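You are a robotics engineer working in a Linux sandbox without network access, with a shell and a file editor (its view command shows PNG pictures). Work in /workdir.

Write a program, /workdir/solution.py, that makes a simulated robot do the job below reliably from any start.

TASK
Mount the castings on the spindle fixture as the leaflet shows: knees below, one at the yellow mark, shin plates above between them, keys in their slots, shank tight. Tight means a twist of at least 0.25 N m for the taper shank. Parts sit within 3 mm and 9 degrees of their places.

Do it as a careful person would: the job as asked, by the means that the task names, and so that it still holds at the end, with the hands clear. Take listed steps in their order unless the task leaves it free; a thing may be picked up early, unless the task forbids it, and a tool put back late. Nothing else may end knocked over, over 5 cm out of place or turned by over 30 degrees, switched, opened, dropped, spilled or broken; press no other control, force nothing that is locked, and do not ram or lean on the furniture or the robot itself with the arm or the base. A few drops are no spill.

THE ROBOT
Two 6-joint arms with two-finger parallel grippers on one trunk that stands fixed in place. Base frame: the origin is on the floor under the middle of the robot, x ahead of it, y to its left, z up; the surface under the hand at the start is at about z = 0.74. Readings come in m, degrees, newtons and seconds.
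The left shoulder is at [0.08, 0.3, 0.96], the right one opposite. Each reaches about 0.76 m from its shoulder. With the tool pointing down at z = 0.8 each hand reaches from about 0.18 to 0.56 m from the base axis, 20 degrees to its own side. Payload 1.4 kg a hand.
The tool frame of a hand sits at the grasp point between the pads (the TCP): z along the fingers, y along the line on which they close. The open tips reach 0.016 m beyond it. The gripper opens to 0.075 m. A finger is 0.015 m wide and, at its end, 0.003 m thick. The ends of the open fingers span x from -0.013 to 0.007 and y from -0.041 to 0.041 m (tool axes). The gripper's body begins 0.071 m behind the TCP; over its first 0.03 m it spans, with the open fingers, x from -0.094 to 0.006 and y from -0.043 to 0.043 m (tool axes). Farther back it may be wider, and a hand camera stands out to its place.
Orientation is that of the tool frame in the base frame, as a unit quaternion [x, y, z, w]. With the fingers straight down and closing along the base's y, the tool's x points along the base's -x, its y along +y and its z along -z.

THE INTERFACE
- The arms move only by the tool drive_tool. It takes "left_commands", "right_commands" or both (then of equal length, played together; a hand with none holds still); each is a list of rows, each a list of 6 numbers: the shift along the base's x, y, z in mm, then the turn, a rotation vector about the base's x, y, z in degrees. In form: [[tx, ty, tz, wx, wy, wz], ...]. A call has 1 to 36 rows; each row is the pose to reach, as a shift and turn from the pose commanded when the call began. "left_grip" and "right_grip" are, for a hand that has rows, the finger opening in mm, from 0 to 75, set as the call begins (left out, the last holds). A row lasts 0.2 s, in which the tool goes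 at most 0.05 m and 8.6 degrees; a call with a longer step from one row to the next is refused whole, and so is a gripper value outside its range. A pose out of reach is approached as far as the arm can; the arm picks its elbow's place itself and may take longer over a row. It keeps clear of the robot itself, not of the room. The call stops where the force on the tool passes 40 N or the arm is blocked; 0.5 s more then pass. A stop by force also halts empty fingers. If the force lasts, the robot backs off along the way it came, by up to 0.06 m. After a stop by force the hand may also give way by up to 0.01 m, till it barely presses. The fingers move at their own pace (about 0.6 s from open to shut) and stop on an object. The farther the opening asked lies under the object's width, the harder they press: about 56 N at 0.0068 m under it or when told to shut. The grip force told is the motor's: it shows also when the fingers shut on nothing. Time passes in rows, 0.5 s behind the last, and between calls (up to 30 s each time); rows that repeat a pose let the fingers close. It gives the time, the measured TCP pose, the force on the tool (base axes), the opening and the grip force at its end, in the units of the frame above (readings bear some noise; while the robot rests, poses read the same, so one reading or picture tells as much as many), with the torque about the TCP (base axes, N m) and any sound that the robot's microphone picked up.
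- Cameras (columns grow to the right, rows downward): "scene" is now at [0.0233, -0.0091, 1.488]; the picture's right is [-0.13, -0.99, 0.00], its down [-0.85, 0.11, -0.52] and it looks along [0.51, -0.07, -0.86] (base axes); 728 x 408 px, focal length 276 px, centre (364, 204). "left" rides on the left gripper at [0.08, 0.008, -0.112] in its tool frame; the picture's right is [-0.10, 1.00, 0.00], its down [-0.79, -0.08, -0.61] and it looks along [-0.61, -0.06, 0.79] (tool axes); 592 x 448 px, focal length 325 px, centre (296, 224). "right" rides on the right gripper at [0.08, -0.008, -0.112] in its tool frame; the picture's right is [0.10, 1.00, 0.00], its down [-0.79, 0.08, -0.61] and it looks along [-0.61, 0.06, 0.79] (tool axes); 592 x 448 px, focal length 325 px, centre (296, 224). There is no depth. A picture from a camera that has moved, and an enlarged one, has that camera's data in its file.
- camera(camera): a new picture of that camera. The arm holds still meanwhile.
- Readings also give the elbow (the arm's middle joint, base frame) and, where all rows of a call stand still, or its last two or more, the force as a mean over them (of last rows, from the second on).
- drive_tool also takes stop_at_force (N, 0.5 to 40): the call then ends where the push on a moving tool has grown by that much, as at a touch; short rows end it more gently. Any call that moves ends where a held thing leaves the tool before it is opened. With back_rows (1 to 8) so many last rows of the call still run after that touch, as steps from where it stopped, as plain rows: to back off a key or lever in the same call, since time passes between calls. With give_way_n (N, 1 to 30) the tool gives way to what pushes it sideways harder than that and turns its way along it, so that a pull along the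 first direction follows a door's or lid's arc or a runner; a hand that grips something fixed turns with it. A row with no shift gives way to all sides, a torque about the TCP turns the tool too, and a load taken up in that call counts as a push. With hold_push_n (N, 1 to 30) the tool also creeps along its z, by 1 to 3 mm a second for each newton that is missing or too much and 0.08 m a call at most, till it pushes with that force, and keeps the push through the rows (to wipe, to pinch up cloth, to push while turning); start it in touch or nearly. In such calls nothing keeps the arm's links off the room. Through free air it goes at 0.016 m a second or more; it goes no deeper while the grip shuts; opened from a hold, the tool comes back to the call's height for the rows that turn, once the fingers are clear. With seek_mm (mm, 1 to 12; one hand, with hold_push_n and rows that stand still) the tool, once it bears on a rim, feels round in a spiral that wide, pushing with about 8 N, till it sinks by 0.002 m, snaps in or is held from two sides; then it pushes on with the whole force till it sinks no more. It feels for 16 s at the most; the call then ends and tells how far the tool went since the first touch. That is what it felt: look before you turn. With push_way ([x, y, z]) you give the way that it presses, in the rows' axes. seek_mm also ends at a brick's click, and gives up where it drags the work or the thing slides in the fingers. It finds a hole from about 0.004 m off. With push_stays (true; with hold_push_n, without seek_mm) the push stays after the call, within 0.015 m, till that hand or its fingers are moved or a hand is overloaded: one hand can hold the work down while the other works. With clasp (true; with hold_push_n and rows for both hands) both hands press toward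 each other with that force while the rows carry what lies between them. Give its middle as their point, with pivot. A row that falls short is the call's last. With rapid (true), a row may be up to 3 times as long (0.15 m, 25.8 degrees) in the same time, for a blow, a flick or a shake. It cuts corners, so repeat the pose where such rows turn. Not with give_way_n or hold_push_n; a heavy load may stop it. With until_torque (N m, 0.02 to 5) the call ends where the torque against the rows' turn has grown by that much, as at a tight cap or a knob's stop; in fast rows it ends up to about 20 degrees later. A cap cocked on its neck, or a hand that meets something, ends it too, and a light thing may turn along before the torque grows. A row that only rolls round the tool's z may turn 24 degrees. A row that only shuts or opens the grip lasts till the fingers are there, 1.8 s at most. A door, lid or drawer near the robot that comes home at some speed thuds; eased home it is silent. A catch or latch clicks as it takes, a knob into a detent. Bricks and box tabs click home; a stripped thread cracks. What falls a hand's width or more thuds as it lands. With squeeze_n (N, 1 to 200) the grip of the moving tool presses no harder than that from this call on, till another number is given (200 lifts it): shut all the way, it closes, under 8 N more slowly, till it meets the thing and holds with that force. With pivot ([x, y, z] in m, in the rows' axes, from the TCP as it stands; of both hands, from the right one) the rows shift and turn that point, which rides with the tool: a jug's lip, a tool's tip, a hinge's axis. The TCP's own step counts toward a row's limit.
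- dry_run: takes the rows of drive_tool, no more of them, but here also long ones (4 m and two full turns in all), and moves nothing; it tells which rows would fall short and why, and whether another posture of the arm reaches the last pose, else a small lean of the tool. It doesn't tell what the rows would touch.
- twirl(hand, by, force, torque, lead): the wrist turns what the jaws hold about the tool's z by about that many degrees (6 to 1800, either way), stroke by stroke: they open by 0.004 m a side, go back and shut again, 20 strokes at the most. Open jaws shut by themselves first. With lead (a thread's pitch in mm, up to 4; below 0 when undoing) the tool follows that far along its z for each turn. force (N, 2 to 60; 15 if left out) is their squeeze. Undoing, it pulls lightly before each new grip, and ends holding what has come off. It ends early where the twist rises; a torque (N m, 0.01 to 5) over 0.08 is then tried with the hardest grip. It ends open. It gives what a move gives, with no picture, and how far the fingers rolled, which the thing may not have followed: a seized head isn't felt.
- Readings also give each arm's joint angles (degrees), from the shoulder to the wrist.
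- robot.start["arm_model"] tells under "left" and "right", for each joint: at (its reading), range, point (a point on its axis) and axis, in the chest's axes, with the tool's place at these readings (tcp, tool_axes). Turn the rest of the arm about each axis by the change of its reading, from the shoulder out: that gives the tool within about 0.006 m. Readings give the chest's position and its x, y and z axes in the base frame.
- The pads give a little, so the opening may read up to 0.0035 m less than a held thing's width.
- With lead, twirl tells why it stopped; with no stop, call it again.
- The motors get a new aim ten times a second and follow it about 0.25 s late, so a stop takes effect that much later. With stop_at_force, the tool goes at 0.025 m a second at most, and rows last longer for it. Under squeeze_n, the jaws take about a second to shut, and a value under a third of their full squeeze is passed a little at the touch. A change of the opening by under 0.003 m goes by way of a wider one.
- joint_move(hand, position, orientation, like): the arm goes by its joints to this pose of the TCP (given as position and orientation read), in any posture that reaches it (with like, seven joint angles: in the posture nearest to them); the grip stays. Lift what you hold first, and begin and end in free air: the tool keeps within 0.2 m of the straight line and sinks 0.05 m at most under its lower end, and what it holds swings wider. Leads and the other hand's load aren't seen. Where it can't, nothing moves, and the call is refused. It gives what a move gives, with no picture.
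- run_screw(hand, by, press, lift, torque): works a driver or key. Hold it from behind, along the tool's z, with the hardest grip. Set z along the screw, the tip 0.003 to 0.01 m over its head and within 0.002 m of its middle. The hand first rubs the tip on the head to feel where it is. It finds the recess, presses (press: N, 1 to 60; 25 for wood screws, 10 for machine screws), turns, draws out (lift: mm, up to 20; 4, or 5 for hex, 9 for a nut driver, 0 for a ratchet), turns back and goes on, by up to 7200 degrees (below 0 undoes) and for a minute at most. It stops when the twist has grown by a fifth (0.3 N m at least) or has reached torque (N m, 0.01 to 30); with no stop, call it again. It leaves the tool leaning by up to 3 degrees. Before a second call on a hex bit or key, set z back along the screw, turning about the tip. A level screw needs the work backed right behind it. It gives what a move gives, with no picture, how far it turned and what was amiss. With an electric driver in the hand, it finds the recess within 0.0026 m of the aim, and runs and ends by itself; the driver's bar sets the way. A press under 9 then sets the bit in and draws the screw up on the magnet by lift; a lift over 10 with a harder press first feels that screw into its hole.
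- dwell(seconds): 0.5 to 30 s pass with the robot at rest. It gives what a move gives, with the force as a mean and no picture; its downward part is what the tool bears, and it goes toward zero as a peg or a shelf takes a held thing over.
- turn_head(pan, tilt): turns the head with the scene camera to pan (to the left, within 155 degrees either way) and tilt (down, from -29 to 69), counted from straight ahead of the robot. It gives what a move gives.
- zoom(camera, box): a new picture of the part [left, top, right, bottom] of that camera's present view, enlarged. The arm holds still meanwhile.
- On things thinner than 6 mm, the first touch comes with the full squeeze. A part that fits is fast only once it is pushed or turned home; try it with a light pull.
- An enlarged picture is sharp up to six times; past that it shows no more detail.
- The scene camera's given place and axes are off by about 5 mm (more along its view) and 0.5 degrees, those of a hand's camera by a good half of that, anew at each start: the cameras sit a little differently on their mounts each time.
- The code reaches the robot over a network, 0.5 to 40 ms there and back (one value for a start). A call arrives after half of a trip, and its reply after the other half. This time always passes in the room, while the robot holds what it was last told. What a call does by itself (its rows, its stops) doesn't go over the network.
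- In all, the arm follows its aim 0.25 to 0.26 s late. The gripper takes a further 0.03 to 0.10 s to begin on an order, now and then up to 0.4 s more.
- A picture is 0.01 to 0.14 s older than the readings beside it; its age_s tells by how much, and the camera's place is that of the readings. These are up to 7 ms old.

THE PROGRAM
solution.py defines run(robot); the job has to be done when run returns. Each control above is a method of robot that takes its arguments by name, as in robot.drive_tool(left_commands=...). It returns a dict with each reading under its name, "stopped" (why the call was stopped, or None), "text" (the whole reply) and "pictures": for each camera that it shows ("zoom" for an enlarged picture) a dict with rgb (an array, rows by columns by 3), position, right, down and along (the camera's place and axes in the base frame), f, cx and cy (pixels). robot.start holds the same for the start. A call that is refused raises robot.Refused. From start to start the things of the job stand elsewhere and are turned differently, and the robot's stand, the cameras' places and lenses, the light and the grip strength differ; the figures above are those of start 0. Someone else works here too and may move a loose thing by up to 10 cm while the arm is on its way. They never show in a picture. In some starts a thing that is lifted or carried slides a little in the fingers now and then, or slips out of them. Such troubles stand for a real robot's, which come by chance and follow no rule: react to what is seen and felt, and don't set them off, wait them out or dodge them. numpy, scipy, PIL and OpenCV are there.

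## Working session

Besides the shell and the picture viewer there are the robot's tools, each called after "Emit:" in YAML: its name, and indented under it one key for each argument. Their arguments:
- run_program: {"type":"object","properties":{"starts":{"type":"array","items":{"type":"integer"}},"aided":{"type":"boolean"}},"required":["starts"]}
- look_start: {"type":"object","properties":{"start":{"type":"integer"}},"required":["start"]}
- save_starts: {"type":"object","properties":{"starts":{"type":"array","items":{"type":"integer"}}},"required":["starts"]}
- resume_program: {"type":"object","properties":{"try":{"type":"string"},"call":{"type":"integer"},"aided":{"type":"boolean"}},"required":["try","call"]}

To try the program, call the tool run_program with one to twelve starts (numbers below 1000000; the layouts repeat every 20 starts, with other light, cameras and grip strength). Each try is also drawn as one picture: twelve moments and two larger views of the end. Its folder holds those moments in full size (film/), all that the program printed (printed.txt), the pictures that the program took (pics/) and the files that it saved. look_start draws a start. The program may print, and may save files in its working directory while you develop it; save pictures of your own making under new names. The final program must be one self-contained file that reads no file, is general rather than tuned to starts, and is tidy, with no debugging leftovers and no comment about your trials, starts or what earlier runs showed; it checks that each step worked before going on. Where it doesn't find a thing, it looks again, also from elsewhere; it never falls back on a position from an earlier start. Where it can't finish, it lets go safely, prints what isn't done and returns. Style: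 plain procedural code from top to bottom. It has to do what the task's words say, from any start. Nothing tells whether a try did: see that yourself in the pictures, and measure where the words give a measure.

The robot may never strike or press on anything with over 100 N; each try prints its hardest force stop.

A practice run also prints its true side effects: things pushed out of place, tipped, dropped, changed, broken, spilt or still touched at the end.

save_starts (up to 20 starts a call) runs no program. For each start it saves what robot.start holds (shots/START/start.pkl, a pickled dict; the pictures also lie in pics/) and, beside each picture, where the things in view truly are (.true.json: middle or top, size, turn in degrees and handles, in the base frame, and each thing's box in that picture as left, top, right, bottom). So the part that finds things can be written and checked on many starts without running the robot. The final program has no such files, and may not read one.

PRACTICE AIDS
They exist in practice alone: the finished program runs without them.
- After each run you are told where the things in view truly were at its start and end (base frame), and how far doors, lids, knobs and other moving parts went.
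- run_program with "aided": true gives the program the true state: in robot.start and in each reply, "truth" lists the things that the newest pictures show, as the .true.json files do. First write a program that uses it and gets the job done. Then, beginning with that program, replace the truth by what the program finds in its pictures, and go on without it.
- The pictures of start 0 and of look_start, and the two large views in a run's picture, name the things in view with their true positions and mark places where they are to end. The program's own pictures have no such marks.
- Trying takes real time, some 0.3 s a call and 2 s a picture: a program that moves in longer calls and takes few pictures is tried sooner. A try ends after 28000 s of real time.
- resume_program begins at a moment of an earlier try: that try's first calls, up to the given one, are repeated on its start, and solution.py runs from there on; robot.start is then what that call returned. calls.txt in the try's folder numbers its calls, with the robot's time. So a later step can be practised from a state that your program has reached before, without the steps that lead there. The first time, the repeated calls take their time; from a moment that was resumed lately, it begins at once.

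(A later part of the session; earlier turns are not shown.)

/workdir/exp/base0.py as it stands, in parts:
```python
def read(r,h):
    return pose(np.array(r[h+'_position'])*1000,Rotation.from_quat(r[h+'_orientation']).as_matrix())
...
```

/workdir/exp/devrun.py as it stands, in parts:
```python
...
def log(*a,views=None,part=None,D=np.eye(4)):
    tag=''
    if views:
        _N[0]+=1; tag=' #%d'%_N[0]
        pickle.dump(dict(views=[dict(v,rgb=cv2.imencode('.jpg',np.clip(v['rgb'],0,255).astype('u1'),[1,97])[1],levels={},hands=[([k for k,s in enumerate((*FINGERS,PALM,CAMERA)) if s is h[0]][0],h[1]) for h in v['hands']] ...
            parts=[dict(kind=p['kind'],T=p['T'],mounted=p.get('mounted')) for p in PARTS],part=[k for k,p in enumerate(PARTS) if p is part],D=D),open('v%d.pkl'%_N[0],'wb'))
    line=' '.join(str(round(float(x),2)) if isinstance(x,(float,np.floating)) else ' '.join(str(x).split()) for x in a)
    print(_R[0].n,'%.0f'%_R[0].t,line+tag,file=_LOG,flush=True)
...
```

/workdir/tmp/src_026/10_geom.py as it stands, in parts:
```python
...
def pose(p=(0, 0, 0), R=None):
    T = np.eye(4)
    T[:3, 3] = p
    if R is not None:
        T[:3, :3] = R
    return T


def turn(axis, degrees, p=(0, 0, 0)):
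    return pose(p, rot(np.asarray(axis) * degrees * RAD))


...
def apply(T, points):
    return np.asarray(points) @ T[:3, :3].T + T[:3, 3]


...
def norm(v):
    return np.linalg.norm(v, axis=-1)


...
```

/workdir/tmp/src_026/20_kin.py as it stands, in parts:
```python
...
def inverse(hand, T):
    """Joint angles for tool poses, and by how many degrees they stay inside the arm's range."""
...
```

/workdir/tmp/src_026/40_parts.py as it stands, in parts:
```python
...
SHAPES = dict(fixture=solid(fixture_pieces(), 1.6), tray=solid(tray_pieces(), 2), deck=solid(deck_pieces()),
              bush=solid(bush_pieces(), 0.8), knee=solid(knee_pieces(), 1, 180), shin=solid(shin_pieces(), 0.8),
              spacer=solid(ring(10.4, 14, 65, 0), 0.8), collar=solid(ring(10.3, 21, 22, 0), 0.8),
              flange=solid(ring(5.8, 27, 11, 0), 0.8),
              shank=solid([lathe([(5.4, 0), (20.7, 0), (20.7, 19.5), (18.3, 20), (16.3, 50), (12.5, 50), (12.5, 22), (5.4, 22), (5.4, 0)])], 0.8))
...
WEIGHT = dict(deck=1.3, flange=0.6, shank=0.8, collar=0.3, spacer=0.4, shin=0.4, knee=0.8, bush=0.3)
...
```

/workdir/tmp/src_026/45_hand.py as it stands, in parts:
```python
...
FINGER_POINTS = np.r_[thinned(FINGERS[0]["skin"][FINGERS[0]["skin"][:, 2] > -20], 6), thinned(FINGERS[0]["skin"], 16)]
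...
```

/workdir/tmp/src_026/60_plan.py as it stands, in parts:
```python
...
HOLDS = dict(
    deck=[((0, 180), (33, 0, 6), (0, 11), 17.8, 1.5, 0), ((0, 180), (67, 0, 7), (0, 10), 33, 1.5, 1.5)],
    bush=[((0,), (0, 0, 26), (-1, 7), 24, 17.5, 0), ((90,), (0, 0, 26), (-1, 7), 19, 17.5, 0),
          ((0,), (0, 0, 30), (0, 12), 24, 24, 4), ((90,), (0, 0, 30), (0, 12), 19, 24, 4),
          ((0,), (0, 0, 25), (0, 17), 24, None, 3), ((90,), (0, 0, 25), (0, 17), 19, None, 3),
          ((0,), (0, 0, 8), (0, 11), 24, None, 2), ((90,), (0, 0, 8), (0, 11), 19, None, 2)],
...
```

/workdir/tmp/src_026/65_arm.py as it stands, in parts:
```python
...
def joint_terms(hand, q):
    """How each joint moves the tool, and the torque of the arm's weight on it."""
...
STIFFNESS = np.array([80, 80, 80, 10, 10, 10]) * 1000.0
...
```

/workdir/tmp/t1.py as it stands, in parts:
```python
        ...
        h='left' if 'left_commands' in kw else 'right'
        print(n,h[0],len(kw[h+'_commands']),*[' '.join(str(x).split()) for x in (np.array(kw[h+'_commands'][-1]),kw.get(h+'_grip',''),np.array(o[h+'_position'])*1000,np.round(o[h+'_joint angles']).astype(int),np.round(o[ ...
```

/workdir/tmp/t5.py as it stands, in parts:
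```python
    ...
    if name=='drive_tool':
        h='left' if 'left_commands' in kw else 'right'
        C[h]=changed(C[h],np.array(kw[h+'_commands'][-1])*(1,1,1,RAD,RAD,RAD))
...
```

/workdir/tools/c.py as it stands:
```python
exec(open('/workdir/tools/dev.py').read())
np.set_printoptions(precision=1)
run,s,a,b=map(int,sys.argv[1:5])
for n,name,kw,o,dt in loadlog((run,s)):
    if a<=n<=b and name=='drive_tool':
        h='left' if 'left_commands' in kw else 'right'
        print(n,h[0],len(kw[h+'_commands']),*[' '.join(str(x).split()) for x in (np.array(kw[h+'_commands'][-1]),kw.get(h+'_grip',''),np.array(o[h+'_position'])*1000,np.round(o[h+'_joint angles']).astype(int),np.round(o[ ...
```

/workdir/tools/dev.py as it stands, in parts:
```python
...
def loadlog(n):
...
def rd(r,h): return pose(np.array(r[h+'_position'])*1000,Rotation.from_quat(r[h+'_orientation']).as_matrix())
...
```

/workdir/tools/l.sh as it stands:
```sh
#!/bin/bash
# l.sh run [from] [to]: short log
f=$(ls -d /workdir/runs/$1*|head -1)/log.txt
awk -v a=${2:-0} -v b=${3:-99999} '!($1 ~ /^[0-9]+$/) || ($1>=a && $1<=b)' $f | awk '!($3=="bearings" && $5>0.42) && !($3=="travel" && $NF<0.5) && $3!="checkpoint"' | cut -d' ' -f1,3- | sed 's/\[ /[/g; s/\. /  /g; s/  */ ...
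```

```bash
cd /workdir; timeout 100 python3 tools/c.py 26 53 305 305; timeout 100 python3 tools/c.py 26 53 316 323;  timeout 100 python3 tools/v.py 026_start53 48,50,56,46
```

```text
305 r 13 [ 149.2 223.2 -239.7 11.6 3.7 -6.8] 44.0 [611.2 16.6 782. ] [ 21 86 0 19 39 46 -31] [ 4 2 -3] 44.0 
316 r 31 [ 420.3 628.1 -216.7 14.2 -47. 142.1] 44.0 [605. 14.2 793. ] [ 21 84 0 19 42 44 -35] [ 4 1 -1] 44.0 
318 r 8 [-26.3 -6.4 -41.8 1.2 0.2 9. ]  [581.7 14.6 776.5] [ 20 88 0 17 48 36 -46] [-3 -4 7] 43.9 
319 r 3 [ 9.2 -5.3 -7.1 -1.3 -1.6 -1.6]  [574.5 10.4 762.1] [ 20 90 0 16 50 35 -46] [ 2 -1 5] 44.2 
320 r 2 [13.7 6.3 24.4 0.2 -4.3 -0.2]  [592.3 11.1 763.2] [ 20 86 0 23 42 40 -46] [2 1 0] 44.3 
321 r 2 [-17.6 3.3 -22.4 0.3 3.9 1.4]  [590.4 11.9 760.6] [ 20 86 0 22 43 40 -46] [-3 -3 5] 44.3 
322 r 6 [ 3.9 1.7 56.9 0.5 -1.4 0.2]  [590.5 16.1 811.1] [ 21 84 0 17 50 40 -47] [-4 -2 3] 44.3 
323 r 30 [-404.4 -629.3 206. -17.1 49.7 -150.9]  [602.5 2.6 806.2] [ 20 76 0 32 40 45 -45] [-5 0 0] 44.3 stopped in row 7 (right hand): the force on the tool passed its limit at 40 N (the readings are from after the stop); the commanded pose is now the measured one
```

View /workdir/tmp/a.png

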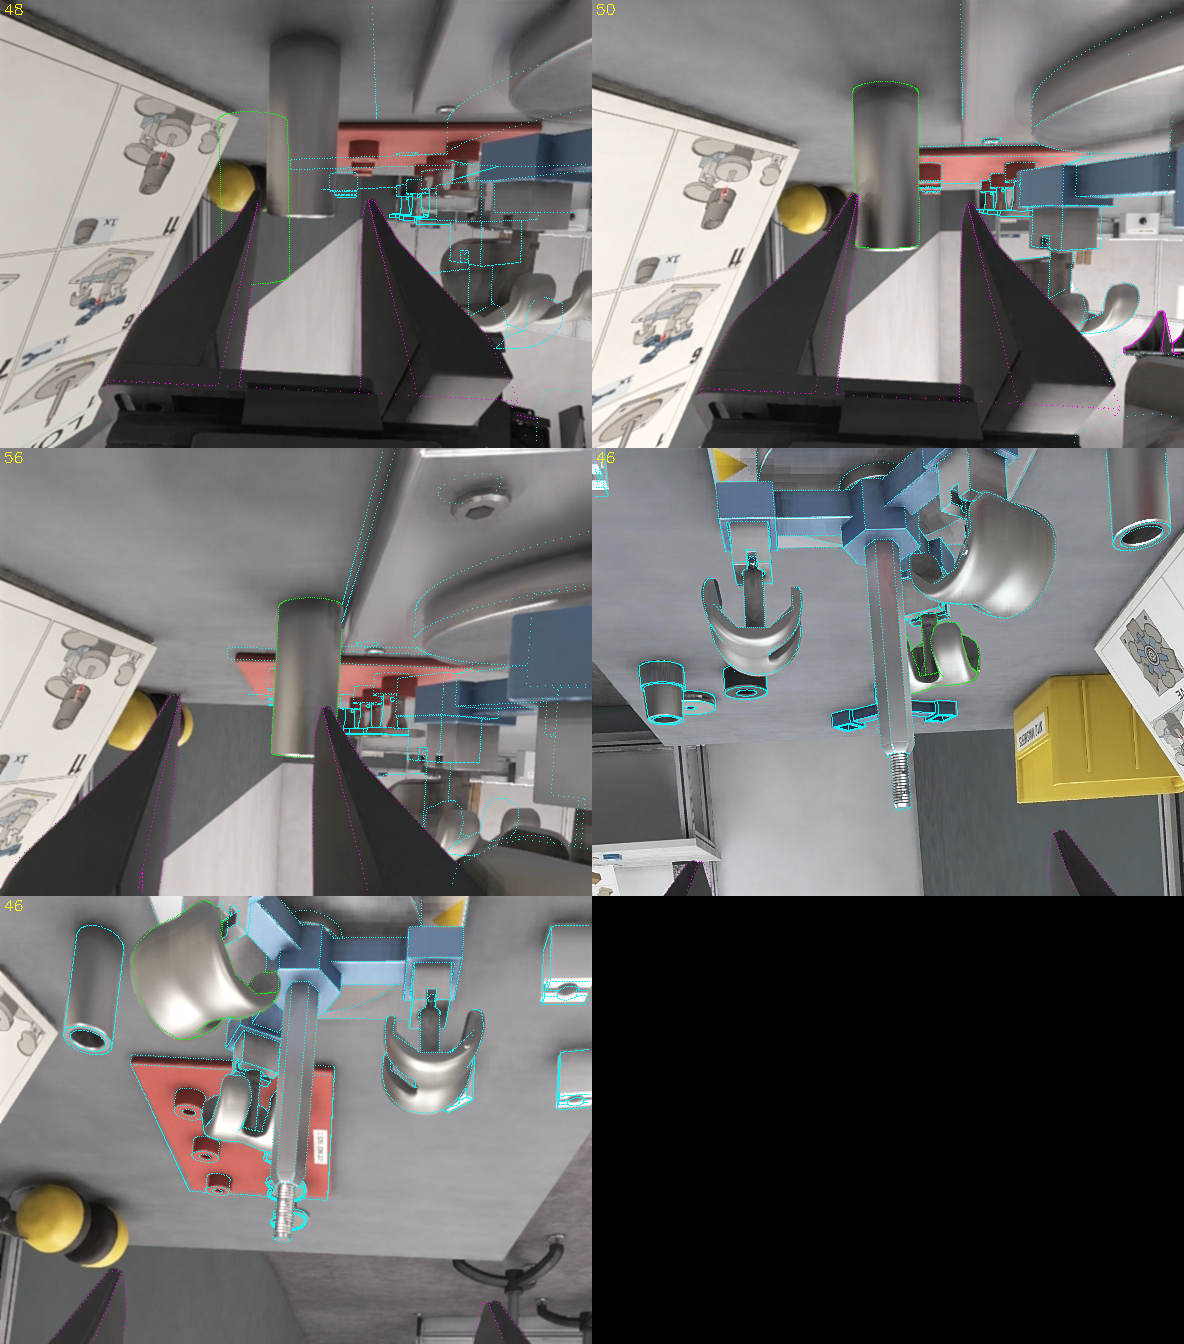

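```bash
cd /workdir; for a in "40 85 90" "45 95 99" "45 107 114" "45 206 214" "53 502 507" "42 343 350" "42 372 379" "55 280 289" "55 315 322" "55 347 354" "55 379 386"; do set -- $a; echo "== $1"; tools/l.sh 026_start$1 $2 $3 | grep -vE "PLACED|hunt|NOTE failed|survey| deck 0" | cut -c1-130; done
```

```text
== 40
85 measure bush 0.71 [0.2 -0.3 -0.1] [-0.5 0.1 1.9] #11
89 pick off [1.6 -1.3 5.3]
== 45
95 measure bush 0.76 [0.1 -0.2 -0 ] [0.4 -0.2 -0.4] #12
96 pick off [-0.5 0.7 1.1]
97 width 0.1 19 [-0.1 0.2 0.1]
== 45
107 MOVE 2 bush r goal 4.0 19 [356.2 -104.5 757.3] tilt 60.01
109 measure bush 0.76 [0.2 -0.2 -0 ] [0.4 -0.3 0.4] #14
111 pick off [0.5 0.7 0.2]
112 width 0.2 19 [-0.8 0.6 0.1]
== 45
206 MOVE 4 knee l>r goal 8.25 50.6 [463.1 13.5 780.8] tilt 70.19
208 measure knee 0.62 [-1.4 2.1 -0.6] [-1.1 0.8 -3.7] #31
211 pick off [-0.3 0.6 -1.3]
212 width 26.8 50.6 [4.5 -3 0.3]
== 53
502 measure bush 0.64 [1.6 0.2 -0.7] [-0 -0.6 -1 ] #75
506 pick off [-2.8 -4.8 -3.7]
== 42
343 measure spacer 0.71 [0.4 0.9 -0.1] [0.7 -0.9 0.7] #53
343 MOVE 8 deck r goal 1.04 17.8 [573.6 -483.7 751.9] tilt 40.0
343 travel right [526.4 -473.3 800.2] lack 0.0 0.54
343 travel right [526.4 -473.3 800.2] lack 0.0 0.54
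347 pick off [0.6 -0.7 0.3]
348 width 17.4 17.8 [0.9 -0.1 0.2]
349 lifted deck [10.9 -2.4 12.9] [-0 -0.2 -0.6 0.6 -0.2 0.1]
349 watch left 2.6 7.28
350 !! drive_tool stopped in row 2 (right hand): the held thing left the tool; the commanded pose []
== 42
372 MOVE 8 deck r goal 3.78 17.8 [568.2 -480 750.6] tilt 40.0
376 pick off [-1.2 -0.2 0.5]
377 width 17.7 17.8 [0.4 -0.7 1 ]
378 lifted deck [-3.8 0.6 -7.4] [0.1 -0.2 -0.1 -0.2 0.1 0.1]
379 !! drive_tool stopped in row 14 (right hand): the held thing left the tool; the commanded pose []
379 watch left 3.08 11.11
== 55
280 measure knee 0.49 [1.9 -0.1 1 ] [-2 1.3 -1.1] #40
280 MOVE 6 knee l stop 19.95 50.6 [761.9 338.1 762.3] tilt 15.59
282 bearings left 0.38 [1 0.2 -2.1] [-0.1 0.2 0.2] reach 6.4 407
282 measure knee 0.57 [-0.3 -1.4 -0.2] [-3 0.6 -6.7] #41
286 pick off [-0.8 1.3 -2.3]
287 width 0.0 50.6 [-1.8 1 -3.9]
== 55
315 measure knee 0.53 [-0.2 -0.2 0.2] [0.6 0.2 0.4] #45
315 MOVE 6 knee l>r goal 28.47 10.0 [797.1 388.6 774.8] tilt 10.47
317 measure knee 0.56 [0.3 0.1 0 ] [-0.3 0.1 -0.3] #46
321 pick off [-2.5 1.3 -6.8]
== 55
347 measure knee 0.53 [-0.2 -0.1 0.2] [0.3 0.1 0.5] #50
347 MOVE 6 knee l>r stop 21.36 10.0 [795.8 388.8 773.6] tilt 10.47
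349 measure knee 0.55 [-1.4 -0.4 -0.1] [-0.1 0.7 -1.1] #51
353 pick off [-3.1 0.2 -10.3]
== 55
379 measure knee 0.48 [-0.3 -0.2 0.5] [-0.1 0.4 0.5] #55
379 MOVE 6 knee l>r goal 23.48 10.0 [795.6 388.8 774.4] tilt 35.47
381 measure knee 0.59 [-0.7 -0.3 -0.1] [-0.5 0.6 -0.7] #56
383 pick off [-1 0.9 0.5]
384 width 9.1 10.0 [0 0.8 2.4]
385 lifted knee [-6.1 0.1 -10.4] [0.1 -0.6 1 -0.4 0 -0.1]
386 travel right [281.9 -116.4 1051.7] lack 0.0 1.07
```

```bash
cd /workdir; awk '$1>=93 && $1<=143' runs/026_start45/log.txt | grep -E "bearings right|MOVE|width|measure|pick" | cut -d' ' -f1,3- | cut -c1-140; timeout 100 python3 tools/c.py 26 45 94 98;  timeout 100 python3 tools/c.py 26 45 137 141; timeout 100 python3 tools/v.py 026_start45 12,14
```

```text
93 bearings right 0.71 [-0.3 0.5 0.8] [-0.1 0.2 0. ] reach 5.77 1000
93 measure bush 0.71 [-0.1 0.1 0.3] [-0.6 -0.6 0.3] #11
93 MOVE 2 bush r goal 1.99 19 [ 356.2 -104.6 757.3] tilt 60.01
95 bearings right 0.66 [ 1.2 -1.5 -1.8] [-0.2 -0.1 0.2] reach 11.7 877
95 measure bush 0.76 [ 0.1 -0.2 -0. ] [ 0.4 -0.2 -0.4] #12
96 pick off [-0.5 0.7 1.1]
97 width 0.1 19 [-0.1 0.2 0.1]
107 MOVE 2 bush r goal 4.0 19 [ 356.2 -104.5 757.3] tilt 60.01
109 bearings right 0.65 [ 0. -0.1 -0.6] [-0. -0.1 0.2] reach 7.02 910
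109 measure bush 0.76 [ 0.2 -0.2 -0. ] [ 0.4 -0.3 0.4] #14
111 pick off [0.5 0.7 0.2]
112 width 0.2 19 [-0.8 0.6 0.1]
129 bearings right 0.57 [ 1.1 0.2 -0.3] [-0.2 0.1 -0.3] reach 8.56 988
132 bearings right 0.68 [ 0.7 1.2 -0.4] [ 0.3 0.2 -0. ] reach 7.7 988
135 bearings right 0.61 [1. 0.5 0.3] [0.1 0. 0. ] reach 7.85 1000
136 measure bush 0.72 [ 0. -0. 0.1] [ 0.2 0.5 -180. ] #18
136 MOVE 2 bush r stop 3.33 24 [ 356.6 -104.8 755.8] tilt 35.0
138 bearings right 0.6 [ 1. -1. -0.9] [-0.5 -0.3 -0.3] reach 6.35 934
138 measure bush 0.79 [0.1 0.1 0.2] [ 0.3 -0.5 0.1] #19
140 pick off [-0.7 0.8 0.8]
141 width 23.5 24 [-0. 1.6 1.3]
94 r 23 [-135.6 43.4 4.3 42. 69.3 -105.6] 35.0 [ 343.8 -112. 859.9] [ 4 27 0 137 5 30 102] [-2 0 1] 34.7 
96 r 7 [ 2.4 -4.6 -46.8 0.6 -1.2 -0.3]  [ 345.8 -115.6 813.8] [ 4 38 0 136 -5 30 101] [-1 0 1] 34.7 
97 r 1 [0. 0. 0. 0. 0. 0.] 0.0 [ 346.2 -116.2 812.9] [ 4 39 0 136 -5 29 100] [-1 0 0] 0.1 
98 r 1 [0. 0. 0. 0. 0. 0.] 35.0 [ 346.5 -115.9 813.1] [ 4 39 0 136 -5 29 100] [0 1 0] 35.2 
137 r 8 [ 32.3 23.8 -86.9 4. -10.5 -41.7] 40.0 [ 343.5 -107.9 817.5] [ 40 12 0 135 4 112 37] [2 2 0] 39.9 
139 r 6 [ -1.8 2.2 -44.5 -0.2 -1. 0.2]  [ 341.8 -104.8 772.1] [ 42 21 0 138 -8 113 38] [ 0 -1 0] 39.9 
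140 r 2 [ 3.3 0.3 5.2 0.9 -0.1 0.5]  [ 343. -105.3 774.3] [ 41 21 0 138 -8 112 37] [ 2 5 -3] 39.9 
141 r 1 [0. 0. 0. 0. 0. 0.] 0.0 [ 343.8 -104.6 774.9] [ 41 21 0 138 -9 112 37] [ 0 2 -1] 23.5 
```

View /workdir/tmp/a.png

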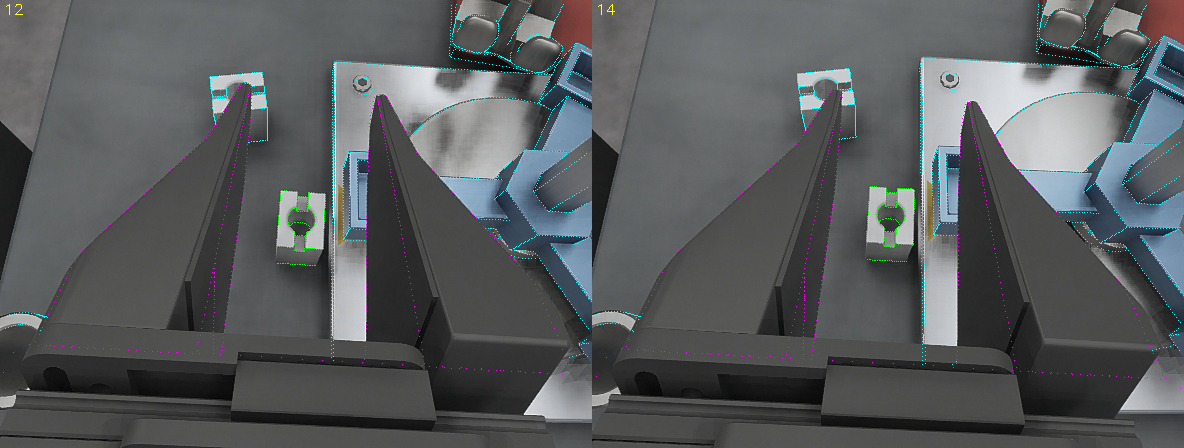

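```bash
cd /workdir; cat > tmp/t6.py <<'E'
exec(open('/workdir/tools/dev.py').read())
for kind in HOLDS:
    tree=cKDTree(SHAPES[kind]['skin'])
    for ways, point, (x, z), width, floor, cost in HOLDS[kind]:
        if floor is None: continue
        out=[]
        for lean in [*range(-60, -20, 10), *range(-20, 60, 5), 57.5, 60]:
            G = turn(Z, ways[0], point) @ turn(Y, 180 - lean) @ pose((-x, 0, -z))
            s=max(floor - apply(G, FINGER_POINTS)[:, 2].min(), 0); out.append('%d:%.0f'%(lean,s))
        print(kind,point,*out)
E
timeout 100 python3 tmp/t6.py; tools/l.sh 026_start40 238 262 | cut -c1-140;  tools/l.sh 026_start42 155 176 | grep -E "PLACED|measure|off|down"| cut -c1-140
```

```text
deck (33, 0, 6) -60:43 -50:24 -40:4 -30:2 -20:2 -15:1 -10:1 -5:1 0:0 5:1 10:0 15:0 20:0 25:0 30:1 35:1 40:1 45:2 50:2 55:2 57:2 60:2
deck (67, 0, 7) -60:43 -50:24 -40:4 -30:2 -20:2 -15:1 -10:1 -5:1 0:0 5:1 10:0 15:0 20:0 25:0 30:0 35:1 40:1 45:1 50:2 55:2 57:2 60:2
bush (0, 0, 26) -60:40 -50:22 -40:3 -30:1 -20:1 -15:1 -10:1 -5:1 0:0 5:1 10:1 15:1 20:0 25:0 30:1 35:1 40:1 45:1 50:1 55:1 57:1 60:1
bush (0, 0, 26) -60:40 -50:22 -40:3 -30:1 -20:1 -15:1 -10:1 -5:1 0:0 5:1 10:1 15:1 20:0 25:0 30:1 35:1 40:1 45:1 50:1 55:1 57:1 60:1
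bush (0, 0, 30) -60:41 -50:22 -40:2 -30:0 -20:0 -15:0 -10:0 -5:0 0:0 5:0 10:0 15:0 20:0 25:0 30:0 35:0 40:0 45:0 50:0 55:0 57:0 60:0
bush (0, 0, 30) -60:41 -50:22 -40:2 -30:0 -20:0 -15:0 -10:0 -5:0 0:0 5:0 10:0 15:0 20:0 25:0 30:0 35:0 40:0 45:0 50:0 55:0 57:0 60:0
collar (0, 0, 11) -60:42 -50:23 -40:3 -30:1 -20:1 -15:1 -10:1 -5:0 0:0 5:0 10:0 15:0 20:0 25:0 30:0 35:0 40:0 45:1 50:1 55:1 57:1 60:1
flange (0, 0, 4) -60:47 -50:27 -40:7 -30:4 -20:3 -15:2 -10:2 -5:1 0:0 5:0 10:0 15:0 20:0 25:0 30:0 35:0 40:0 45:0 50:0 55:0 57:1 60:1
shank (0, 0, 10) -60:44 -50:25 -40:5 -30:3 -20:2 -15:2 -10:2 -5:1 0:1 5:1 10:1 15:1 20:0 25:0 30:0 35:1 40:1 45:1 50:1 55:1 57:1 60:1
238 watch right 2.6 9.5
242 measure bush 0.68 [-0.2 -0.1 -0.2] [-0.4 0 -0.5] #37
242 measure knee 0.49 [0.4 -2.3 -1.8] [-2.3 1.5 -1.6] #38
242 off [-2.1 -2 22 -1.5 1.6 -2.1] [-0.1 -0.5 -0.1 -0.3 -0.1 -0.2]
245 settled [0.3 -0.9 20.7 0.1 0.1 0.1]
246 down 12.72 [-1.1 0.5 9.4 0.2 0.1 0 ]
247 down -2.5 [0.5 -0.3 0.8 -0.1 0.1 0.1]
252 measure knee 0.54 [-0.3 6.3 0.7] [-10.3 -1.4 1.1] #39
252 PLACED knee [0.5 0.4 1.3] [-10.3 -1.4 1.1]
253 watch right 2.95 4.02
256 watch right 4.65 6.49
259 watch right 3.9 7.68
262 measure knee 0.58 [-1.3 5.3 1.3] [-9.9 -1.6 1.5] #40
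262 PLACED knee [-0.3 -0.4 1.9] [-9.9 -1.6 1.5]
262 NOTE failed
262 MOVE 5 knee r goal 1.49 50.6 [428.7 -97.8 823.7] tilt 15.22
156 measure bush 0.66 [0.1 0.1 -0.1] [0.2 -0.4 -0.5] #22
156 measure knee 0.6 [1.4 4.4 -0.4] [1.8 -0.8 2 ] #23
156 off [0.6 2.9 25.2 1.2 -0.2 2.9] [0.1 -0.4 -0.7 0.1 0 -0.2]
159 down 12.72 [-0.3 0.7 13.1 0.1 0.1 -0 ]
160 down 7.13 [-1 0.1 7.3 0.1 0.3 -0.1]
161 down -2.5 [1.3 0.8 0.9 0.4 -0 0.1]
166 measure knee 0.42 [-3.5 -7.8 0.6] [0.6 1.5 -0.4] #24
166 PLACED knee [-4.4 -7.4 0.6] [0.6 1.5 -0.4]
176 measure knee 0.49 [-1.4 -6.1 0.8] [10.7 -4 -1.4] #25
176 PLACED knee [0.9 -0 1.4] [10.7 -4 -1.4]
```

```bash
cd /workdir; timeout 100 python3 tools/c.py 26 55 281 289; timeout 100 python3 tools/c.py 26 42 344 350; grep -E "^34[3-9] " runs/026_start42/log.txt | grep "measure deck"; timeout 100 python3 tools/v.py 026_start55 41,46; cp tmp/a.png tmp/b.png;  timeout 100 python3 tools/v.py 026_start42 54,61; python3 -c "
import cv2,numpy as np
cv2.imwrite('tmp/a.png',np.vstack([cv2.imread('tmp/b.png'),cv2.imread('tmp/a.png')]))"
```

```text
281 l 17 [200.9 273.3 -54.9 4. 21.3 45.3] 75.0 [741.8 323.2 835.5] [ 0 69 0 46 12 101 8] [0 0 0] 74.9 
283 l 7 [ -2.4 -1.1 -53.4 -2.6 2. -7. ]  [741.2 322.9 785.9] [-2 74 0 45 8 93 5] [6 0 0] 74.9 
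284 l 2 [ 2.4 -0.1 16.8 0. -1.5 -0.3]  [739.5 319.9 790. ] [-1 72 0 47 7 92 5] [-8 0 1] 74.9 
285 l 2 [ -2.8 -1.7 -14.9 -0.2 1.2 -0.2]  [739.9 320.5 789.5] [-2 72 0 48 6 92 5] [0 0 0] 74.9 
286 l 2 [-1.2 5.3 -1.9 0.4 0.7 0.9]  [738. 324.3 783.7] [-2 73 0 47 7 92 4] [-7 0 1] 74.9 
287 l 1 [0. 0. 0. 0. 0. 0.] 0.0 [737.1 324. 782. ] [-2 73 0 47 8 92 5] [1 1 0] 0.0 
288 l 1 [0. 0. 0. 0. 0. 0.] 75.0 [737.3 326.3 780.5] [-2 74 0 47 7 92 5] [-3 0 0] 74.9 
289 l 6 [ 3.3 0.5 60.3 0.1 -1.3 0. ]  [738.8 326.3 832.8] [-2 69 0 45 14 93 5] [ 1 0 -1] 74.9 
344 r 19 [ -25.7 -389.5 -101.3 0.9 20.9 -40.7] 33.8 [ 523.1 -476.2 809.9] [-19 35 0 109 -6 97 6] [-2 2 1] 33.8 
346 r 7 [ -5.7 0.6 -53.9 0.4 1.1 -1.7]  [ 520.4 -478.1 760.1] [-19 42 0 110 -14 98 7] [-1 1 5] 33.8 
347 r 2 [ 2.6 4. 5.1 0.4 -0.1 1.4]  [ 521.3 -475.7 760.7] [-19 42 0 109 -13 98 6] [-1 0 -1] 33.8 
348 r 1 [0. 0. 0. 0. 0. 0.] 0.0 [ 521.6 -475.3 760.7] [-19 42 0 109 -13 98 6] [1 0 1] 17.4 
349 r 7 [10.3 -3.3 60.6 -1.1 -2.7 0.1]  [ 530.8 -477.4 819. ] [-19 35 0 107 -5 98 6] [0 0 0] 0.6 
350 l 5 [ 15.4 77.8 -82.3 -0.2 0.6 -8.9] 75.0 [ 492.6 64. 1063.7] [ 17 22 0 73 42 45 -35] [2 0 1] 75.1 stopped in row 2 (right hand): the held thing left the tool; the commanded pose is now the measured one
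345 647 measure deck 0.74 [ 0.3 -0.1 -0.2] [-0. -0.1 -0. ] #54
```

View /workdir/tmp/a.png

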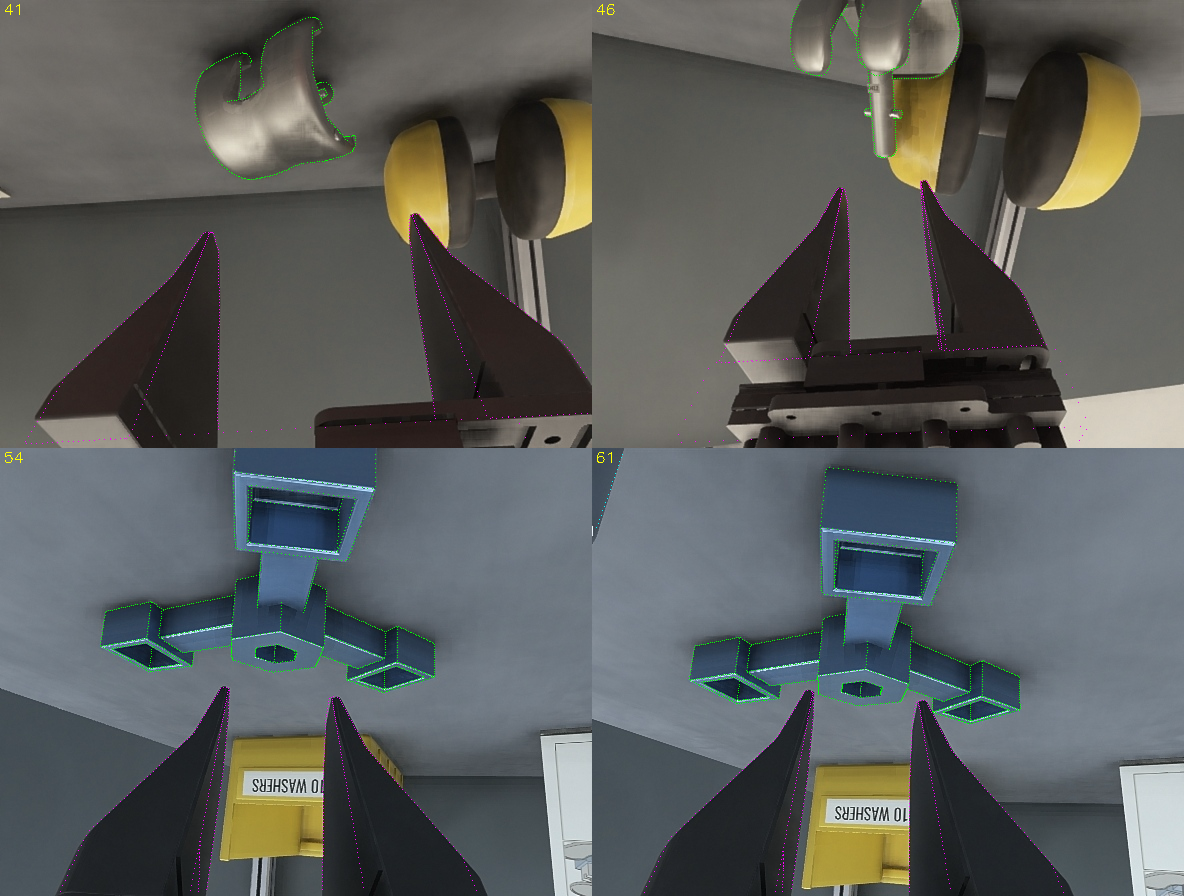

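```bash
cd /workdir; tools/l.sh 026_start53 566 590 | grep -vE "watch| deck 0"| cut -c1-140; tools/l.sh 026_start53 651 655 | cut -c1-140; timeout 100 python3 tools/v.py 026_start53 94,96,109,122
```

```text
566 survey [] #85
566 MOVE 12 shin l stop 3.27 36.8 [552.3 371.9 770.6] tilt 15.07
568 measure shin 0.73 [-0.1 -0.9 0.8] [0.5 -0.4 -1.4] #86
571 pick off [1.1 -0.7 1.2]
572 width 34.0 36.8 [0.3 -0.5 0.9]
573 lifted shin [-5.3 -1.9 -13.1] [0.1 -0.5 -0.3 1 0.5 0.7]
579 measure bush 0.6 [-0.1 0.2 -0 ] [0.2 0.2 0 ] #87
579 measure shin 0.5 [-1.1 8.9 2.5] [31 5.8 -0.9] #88
579 off [-3.3 19.1 28.3 30.7 5.8 -1.6] [-0 -0.7 1.3 -0.9 0.2 0.7]
579 NOTE swung [-10.7 29.4 4 ] 3.72 33.2
581 settled [-0.4 0.7 18.5 -0.2 0.2 0.2]
582 down 12.54 [-0.7 0.8 9.5 -0.1 0.5 0.4]
583 down -2.5 [1.6 0.2 0.8 -0.3 0 0.4]
588 measure shin 0.61 [0.8 1.1 0.2] [-1.6 2 4.4] #89
588 PLACED shin [0.1 0.4 0.2] [-1.6 2 4.4]
588 MOVE 12 shin r goal 0.08 59.0 [467.4 64.3 901.6] tilt 50.5
651 NOTE hunt shin [505.7 124.2 767.3] 0.65 [473 114.2 786.5] 1.0 #99
651 measure shin 0.58 [-0.3 -0.4 -0.1] [-0.6 0.4 -0.8] #100
651 MOVE 13 shin l stop 3.8 59.0 [472.7 113.8 786.4] tilt 30.12
653 measure shin 0.71 [0.2 0.9 0.5] [-0 -0.3 -0 ] #101
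655 pick off [0.5 -0.8 0 ]
```

View /workdir/tmp/a.png

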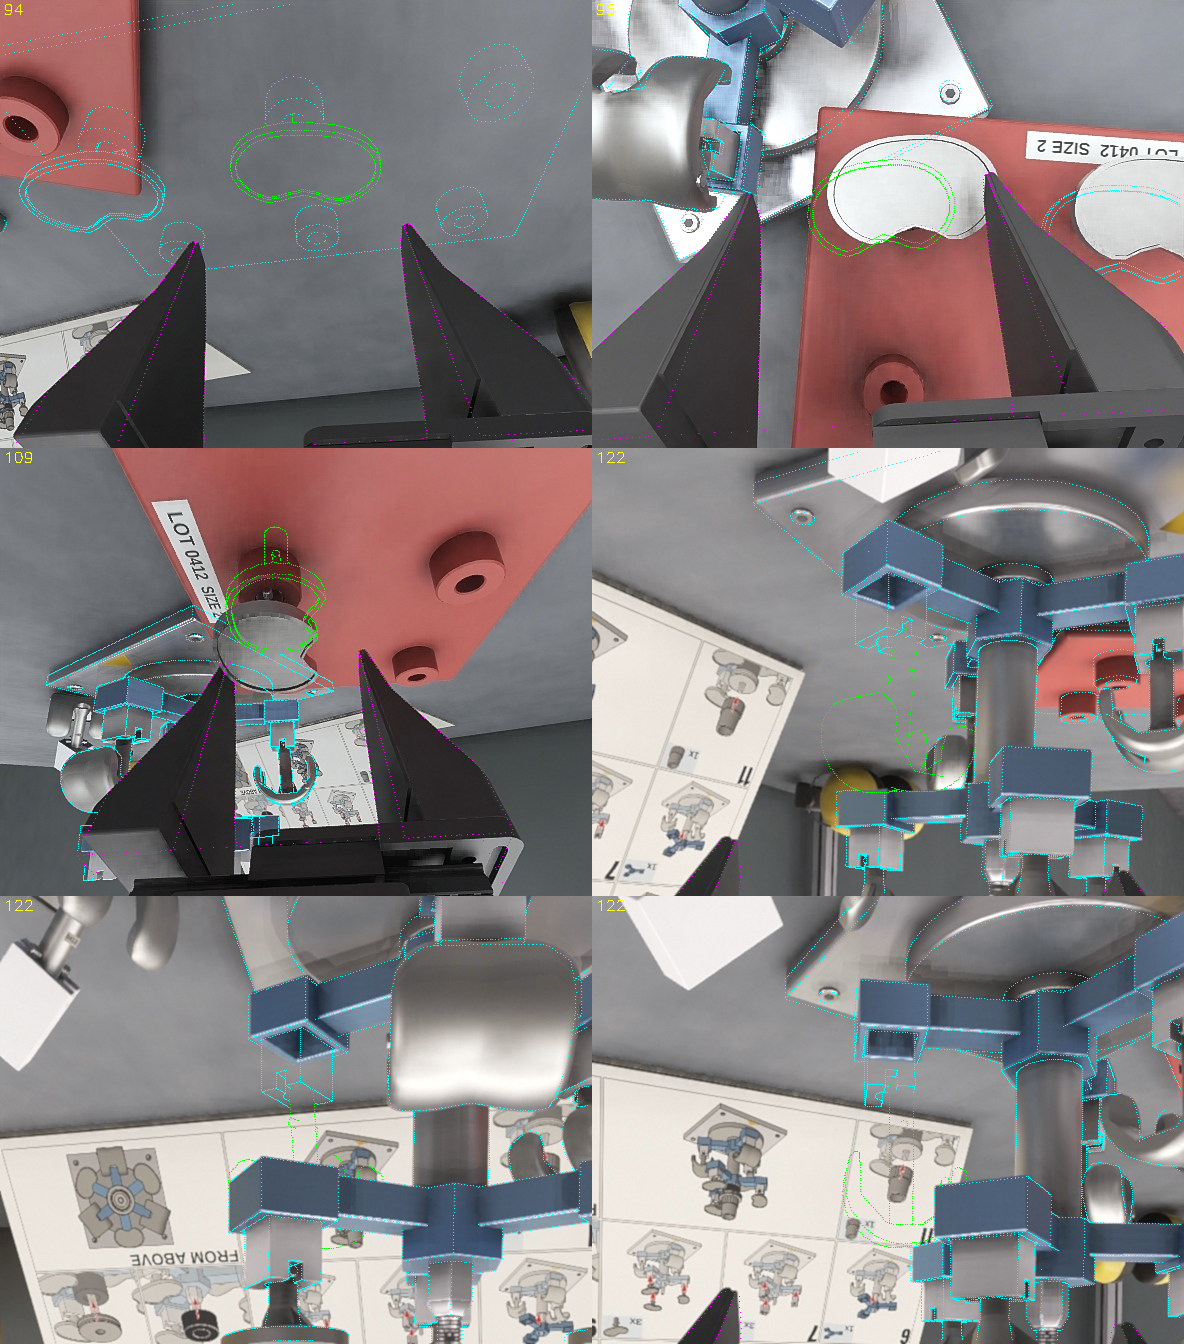

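```bash
cd /workdir; cat > tmp/t7.py <<'E'
import glob,re,numpy as np
np.set_printoptions(precision=1,suppress=True,linewidth=170)
D={}
for f in sorted(glob.glob('runs/02[56]*/log.txt')):
    for l in open(f):
        w=l.split()
        if len(w)>4 and w[2]=='width': wd=float(w[4]); g=np.array(re.findall(r'\[(.*?)\]',l)[0].split(),float)
        if len(w)>3 and w[2]=='lifted':
            v=np.array(re.findall(r'\[(.*?)\]',l)[0].split(),float); D.setdefault((w[3],wd),[]).append(v)
            if np.linalg.norm(v)>7: print(f[5:16],w[0],w[3],wd,v,g)
for k,v in sorted(D.items()):
    v=np.array(v); print(k,len(v),'z',np.percentile(v[:,2],(0,10,50,90,100)),'xy',np.percentile(np.hypot(v[:,0],v[:,1]),(50,90,100)))
E
python3 tmp/t7.py; timeout 100 python3 tools/c.py 26 53 569 575
```

```text
025_start32 28 deck 33.0 [-3.5  3.9 -7. ] [-1.  -0.1  1.2]
025_start32 230 knee 50.6 [ 5.5 -1.1 10.5] [ 1.2 -0.9  0.3]
025_start32 326 spacer 28.0 [-2.7  4.9 -4.6] [-1.1 -0.   0.3]
025_start32 436 bush 19.0 [ 1.4 -0.5  7. ] [-2.6 -0.  -0.6]
025_start32 605 flange 54.0 [-0.9  5.9 -7.4] [ 0.8 -0.3  0. ]
025_start32 630 shank 41.4 [ -5.1  11.  -16.8] [-1.3  2.2 -1.7]
025_start34 29 deck 33.0 [-3.2  2.7 -6.5] [ 1.1 -0.5  1. ]
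025_start34 354 bush 19.0 [0.5 3.8 6.9] [0.4 2.1 2.7]
025_start34 530 flange 54.0 [-3.2 -4.9 -4.2] [-0.1 -1.4 -0.9]
025_start34 553 shank 41.4 [ -4.3   8.1 -10.3] [-0.5  0.7 -2. ]
025_start38 152 knee 50.6 [-5.5  0.6 -7. ] [ 0.  -0.  -1.7]
025_start38 285 knee 50.6 [-4.1  0.6 -5.8] [-1.3 -0.  -0.5]
025_start38 419 spacer 28.0 [-1.4  4.1 -6.9] [ 0.8  0.3 -0.5]
025_start38 690 shank 41.4 [ -2.7   9.1 -10.3] [-0.7  0.4 -0.4]
025_start39 92 bush 19.0 [5.1 1.7 4.5] [0.9 0.5 0.3]
025_start39 510 flange 54.0 [-5.3  0.3 -9.1] [ 0.4 -0.2 -2.1]
026_start40 442 bush 24.0 [ 1.6 -1.8  6.7] [-0.4 -1.8  1. ]
026_start42 151 knee 50.6 [-4.1 -1.6 -7.4] [ 1.3 -0.  -0.1]
026_start42 239 knee 48.0 [-4.2 -3.  -8.7] [-0.   0.6  1.1]
026_start42 261 knee 50.6 [ 6.6 10.3 -3.9] [-1.1  2.  -0.2]
026_start42 349 deck 17.8 [10.9 -2.4 12.9] [ 0.9 -0.1  0.2]
026_start42 378 deck 17.8 [-3.8  0.6 -7.4] [ 0.4 -0.7  1. ]
026_start42 685 shank 41.4 [-5.6  4.7 -6.8] [-0.   0.3 -0.7]
026_start43 29 deck 33.0 [-4.1  3.7 -6.9] [ 0.4 -0.7  1.5]
026_start43 238 spacer 28.0 [-5.  -0.5 -6.5] [-0.5 -0.1  1.2]
026_start43 269 deck 17.8 [-4.3  1.4 -5.7] [-0.8 -0.2  0.8]
026_start43 552 shank 41.4 [-6.8 -0.2 -4.4] [-0.1 -0.8 -1.5]
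026_start45 237 knee 10.0 [-22.1 -14.9  -7.4] [ 0.5 -0.1  0.4]
026_start45 354 spacer 28.0 [ 0.5  4.3 -5.6] [ 0.   0.8 -1.4]
026_start45 674 shank 41.4 [ -5.9   7.6 -14.3] [-0.6  1.7 -0.5]
026_start47 29 deck 33.0 [-4.3 -1.  -6.1] [0.5 0.  2.2]
026_start47 96 bush 19.0 [1.7 2.4 7.3] [0.8 0.5 0.7]
026_start47 229 knee 48.0 [-4.2 -3.2 -6.3] [-0.5  0.9  1. ]
026_start47 288 spacer 28.0 [-4.9 -0.6 -7.5] [-1.6  1.6 -2.3]
026_start47 569 flange 54.0 [-4.4  0.7 -5.6] [2.3 0.3 1.1]
026_start47 591 shank 41.4 [-6.1 -1.4 -6. ] [ 0.7 -0.2 -0.7]
026_start53 40 deck 17.8 [-4.   4.8 -9.1] [ 1.2 -0.2  1.2]
026_start53 232 knee 48.0 [-3.3  2.1 -6.2] [-1.   1.1 -2.2]
026_start53 403 spacer 28.0 [-3.7  4.4 -6.8] [ 1.1  1.  -1.9]
026_start53 417 spacer 28.0 [-3.   3.3 -6. ] [ 0.5 -0.6 -0.1]
026_start53 447 deck 17.8 [-8.  10.5 -7.4] [-2.6  3.8  2.4]
026_start53 573 shin 36.8 [ -5.3  -1.9 -13.1] [ 0.3 -0.5  0.9]
026_start55 40 deck 17.8 [-6.   0.5 -7.5] [ 1.3 -0.6  1.8]
026_start55 241 knee 50.6 [-4.5 -2.5 -4.8] [-1.4 -2.5 -1. ]
026_start55 385 knee 10.0 [ -6.1   0.1 -10.4] [0.  0.8 2.4]
026_start55 432 spacer 28.0 [-1.9  3.6 -7.1] [ 2.  -1.5  3.6]
026_start56 212 knee 48.0 [-2.9 -3.5 -8.3] [-1.4 -1.3 -3.3]
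026_start56 407 bush 24.0 [1.7 1.9 7.2] [1.8 2.3 2. ]
026_start56 568 shank 41.4 [-6.2 -0.1 -3.4] [-1.2 -0.  -0.5]
('bush', 19.0) 50 z [-0.7  1.2  2.8  4.7  7.3] xy [2.3 3.5 5.4]
('bush', 24.0) 26 z [0.2 1.4 2.8 5.2 7.2] xy [1.9 3.8 4.5]
('collar', 42.0) 11 z [-0.2  0.6  1.7  2.4  3.3] xy [1.6 3.7 3.9]
('deck', 17.8) 21 z [-9.1 -7.4 -4.9 -1.4 12.9] xy [ 3.5  6.2 13.2]
('deck', 33.0) 6 z [-7.  -7.  -6.3 -4.3 -2.8] xy [4.3 5.4 5.5]
('flange', 54.0) 13 z [-9.1 -7.  -3.5 -0.6 -0.4] xy [3.5 5.7 6. ]
('knee', 10.0) 6 z [-10.4  -8.9  -3.1  -0.8  -0.7] xy [ 4.  16.4 26.7]
('knee', 48.0) 23 z [-8.7 -6.3 -3.9 -2.  -0.5] xy [2.7 5.  5.3]
('knee', 50.6) 34 z [-7.4 -5.1 -3.1 -1.  10.5] xy [ 3.5  4.9 12.2]
('shank', 41.4) 11 z [-16.8 -14.3  -6.   -2.6  -2.4] xy [ 6.8  9.6 12.1]
('shin', 10.0) 1 z [2.9 2.9 2.9 2.9 2.9] xy [0.3 0.3 0.3]
('shin', 36.8) 12 z [-13.1  -4.5   0.5   2.5   3. ] xy [0.8 1.6 5.6]
('shin', 59.0) 35 z [-2.5 -0.5  0.9  3.   3.3] xy [1.3 2.8 3.8]
('spacer', 28.0) 14 z [-7.5 -7.  -5.5 -2.7  2.9] xy [4.3 5.4 5.7]
569 l 7 [ -3.1 -2.6 -48.4 0.7 -0.5 -0.5]  [545.3 359.8 769.5] [ -8 61 0 60 56 102 68] [-12 -2 1] 52.6 
570 l 2 [ 0.9 0.3 6.2 0.1 0.3 -0.8]  [545.8 358.6 773.4] [ -8 61 0 59 57 102 68] [-2 0 0] 52.6 
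571 l 2 [-0.7 2.5 2.8 -0.2 -0.1 0.3]  [545.8 360. 775.1] [ -8 61 0 59 58 102 68] [2 0 1] 52.6 
572 l 1 [0. 0. 0. 0. 0. 0.] 0.0 [545.1 360.4 774.9] [ -8 61 0 59 58 102 68] [0 1 0] 34.0 
573 l 7 [ 2.5 2.2 54.5 0.2 -1.2 0.1]  [539.5 358.9 806.7] [ -8 59 0 56 64 102 68] [ 0 -2 -5] 34.0 
574 l 21 [ -89.7 -294.3 127.4 -5.7 -2.1 -132.9]  [451.1 75.8 958.5] [ 29 46 0 44 82 81 -26] [-2 2 -2] 33.9 
575 r 23 [259.1 505.7 14.7 8.1 -47.2 146. ] 75.0 [ 423.3 -111.5 1009. ] [ 13 16 0 88 54 41 -50] [-3 -1 -2] 75.1 
```

```bash
cd /workdir; cat > tmp/t8.py <<'E'
exec(open('/workdir/tools/dev.py').read())
import re
K=list(WEIGHT); A=[];b=[];tag=[]
for d in sorted(glob.glob('runs/02[56]*')):
    s=int(d.split('start')[1]); 
    if s==53: continue
    L={e[0]:e for e in loadlog((int(d[5:8]),s))}
    for l in open(d+'/log.txt'):
        w=l.split()
        if len(w)>3 and w[2]=='lifted':
            v=np.array(re.findall(r'\[(.*?)\]',l)[0].split(),float); n,_,kw,r,_=L[int(w[0])]; h='left' if 'left_commands' in kw else 'right'
            if r[h+'_grip_width']<0.003 or (s,n) in ((45,237),(42,261)): continue
            J,_=joint_terms(h,inverse(h,rd(r,h))[0]); c=J[:3]@(-J[2]/STIFFNESS)
            row=np.zeros((3,len(K)+1)); row[:,K.index(w[3])]=c; row[2,-1]=1; A.append(row); b.append(v); tag.append(w[3])
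x=np.linalg.lstsq(np.concatenate(A),np.concatenate(b),rcond=None)[0]; R=np.array(b)-np.array(A)@x; tag=np.array(tag)
for k,dx in zip(K,x): print(k,round(WEIGHT[k]+dx,2),R[tag==k].std(0),R[tag==k].mean(0))
print(x[-1])
E
timeout 200 python3 tmp/t8.py; cat exp/rec.py | head -20; cat tmp/plan.py
```

```text
deck 2.19 [1.62 1.1  1.66] [ 0.79 -0.12 -0.7 ]
flange 1.62 [0.82 0.72 1.31] [ 1.06  0.18 -0.37]
shank 2.59 [1.25 0.94 1.38] [ 0.64  0.75 -0.11]
collar 0.03 [1.37 0.87 0.81] [ 0.73  0.07 -0.24]
spacer 1.19 [1.15 1.02 2.12] [0.49 0.2  0.22]
shin 0.35 [0.79 1.25 1.31] [-0.13 -0.22  0.22]
knee 1.54 [0.97 0.97 1.46] [-0.18 -0.35  0.22]
bush -0.16 [1.05 1.16 1.2 ] [0.18 0.1  0.02]
0.5955189001561132

import pickle, time as _time
np.set_printoptions(precision=2,suppress=True,linewidth=170)
class Rec:
    def __init__(s,robot):
        s.r=robot; s.start=robot.start; s.Refused=robot.Refused; s.f=open('log.pkl','wb'); s.n=0; s.put('start',{},robot.start,0)
    def put(s,name,kw,out,dt):
        o=dict(out); o['pictures']={k:{a:b for a,b in v.items() if a!='rgb'} for k,v in out.get('pictures',{}).items()}
        pickle.dump((s.n,name,kw,o,dt),s.f); s.f.flush()
    def __getattr__(s,name):
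        def call(**kw):
            t=_time.time(); s.n+=1; out=getattr(s.r,name)(**kw); s.put(name,kw,out,_time.time()-t); return out
        return call
exec(open('/workdir/tools/dev.py').read())
from multiprocessing import Pool
def f(n):
    _,P,C=pickle.load(open(f'tmp/lay{n}.pkl','rb')); PARTS[:]=P; CLUTTER[:]=[C]; STACK[:]=[None]*18; out=n+':'; t=time.time()
    if missing('knee') and os.path.exists(f'tmp/knee{n}.pkl'): PARTS.append(pickle.load(open(f'tmp/knee{n}.pkl','rb')))
    for _ in range(40):
        if all(STACK): break
        step=STACK.index(None); site=site_for(step); kind=ORDER[step]; m=best_move(kind,site)
        if m is None: out+=' NONE '+kind; break
        goal=m['site'] is site
        if not goal or m['cost']>3 or m['part']['T'][2,2]<.9:
            out+=' | %d%s %s%s %.1f w%.0f tilt%.0f>%.0f %s'%(step,m['part']['kind'][:3],'>'.join(g['hand'][0] for g in m['grips']),'',m['cost'],m['grips'][0]['width'],np.arccos(-(m['grips'][0]['T']@m['grips'][0]['G'])[2,2])/RAD,np.arccos(-(m['end']@m['grips'][-1]['G'])[2,2])/RAD,'goal' if goal else (m['site']['support'] or dict(kind='table'))['kind'])
        m['part']['T']=m['end']
        if goal: m['part']['mounted']=True; STACK[step]=m['part']; m['part']['T']=site['T']
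    return out+' (%.0fs)'%(time.time()-t)
for o in Pool(2).imap(f,sys.argv[1:]): print(o)
```

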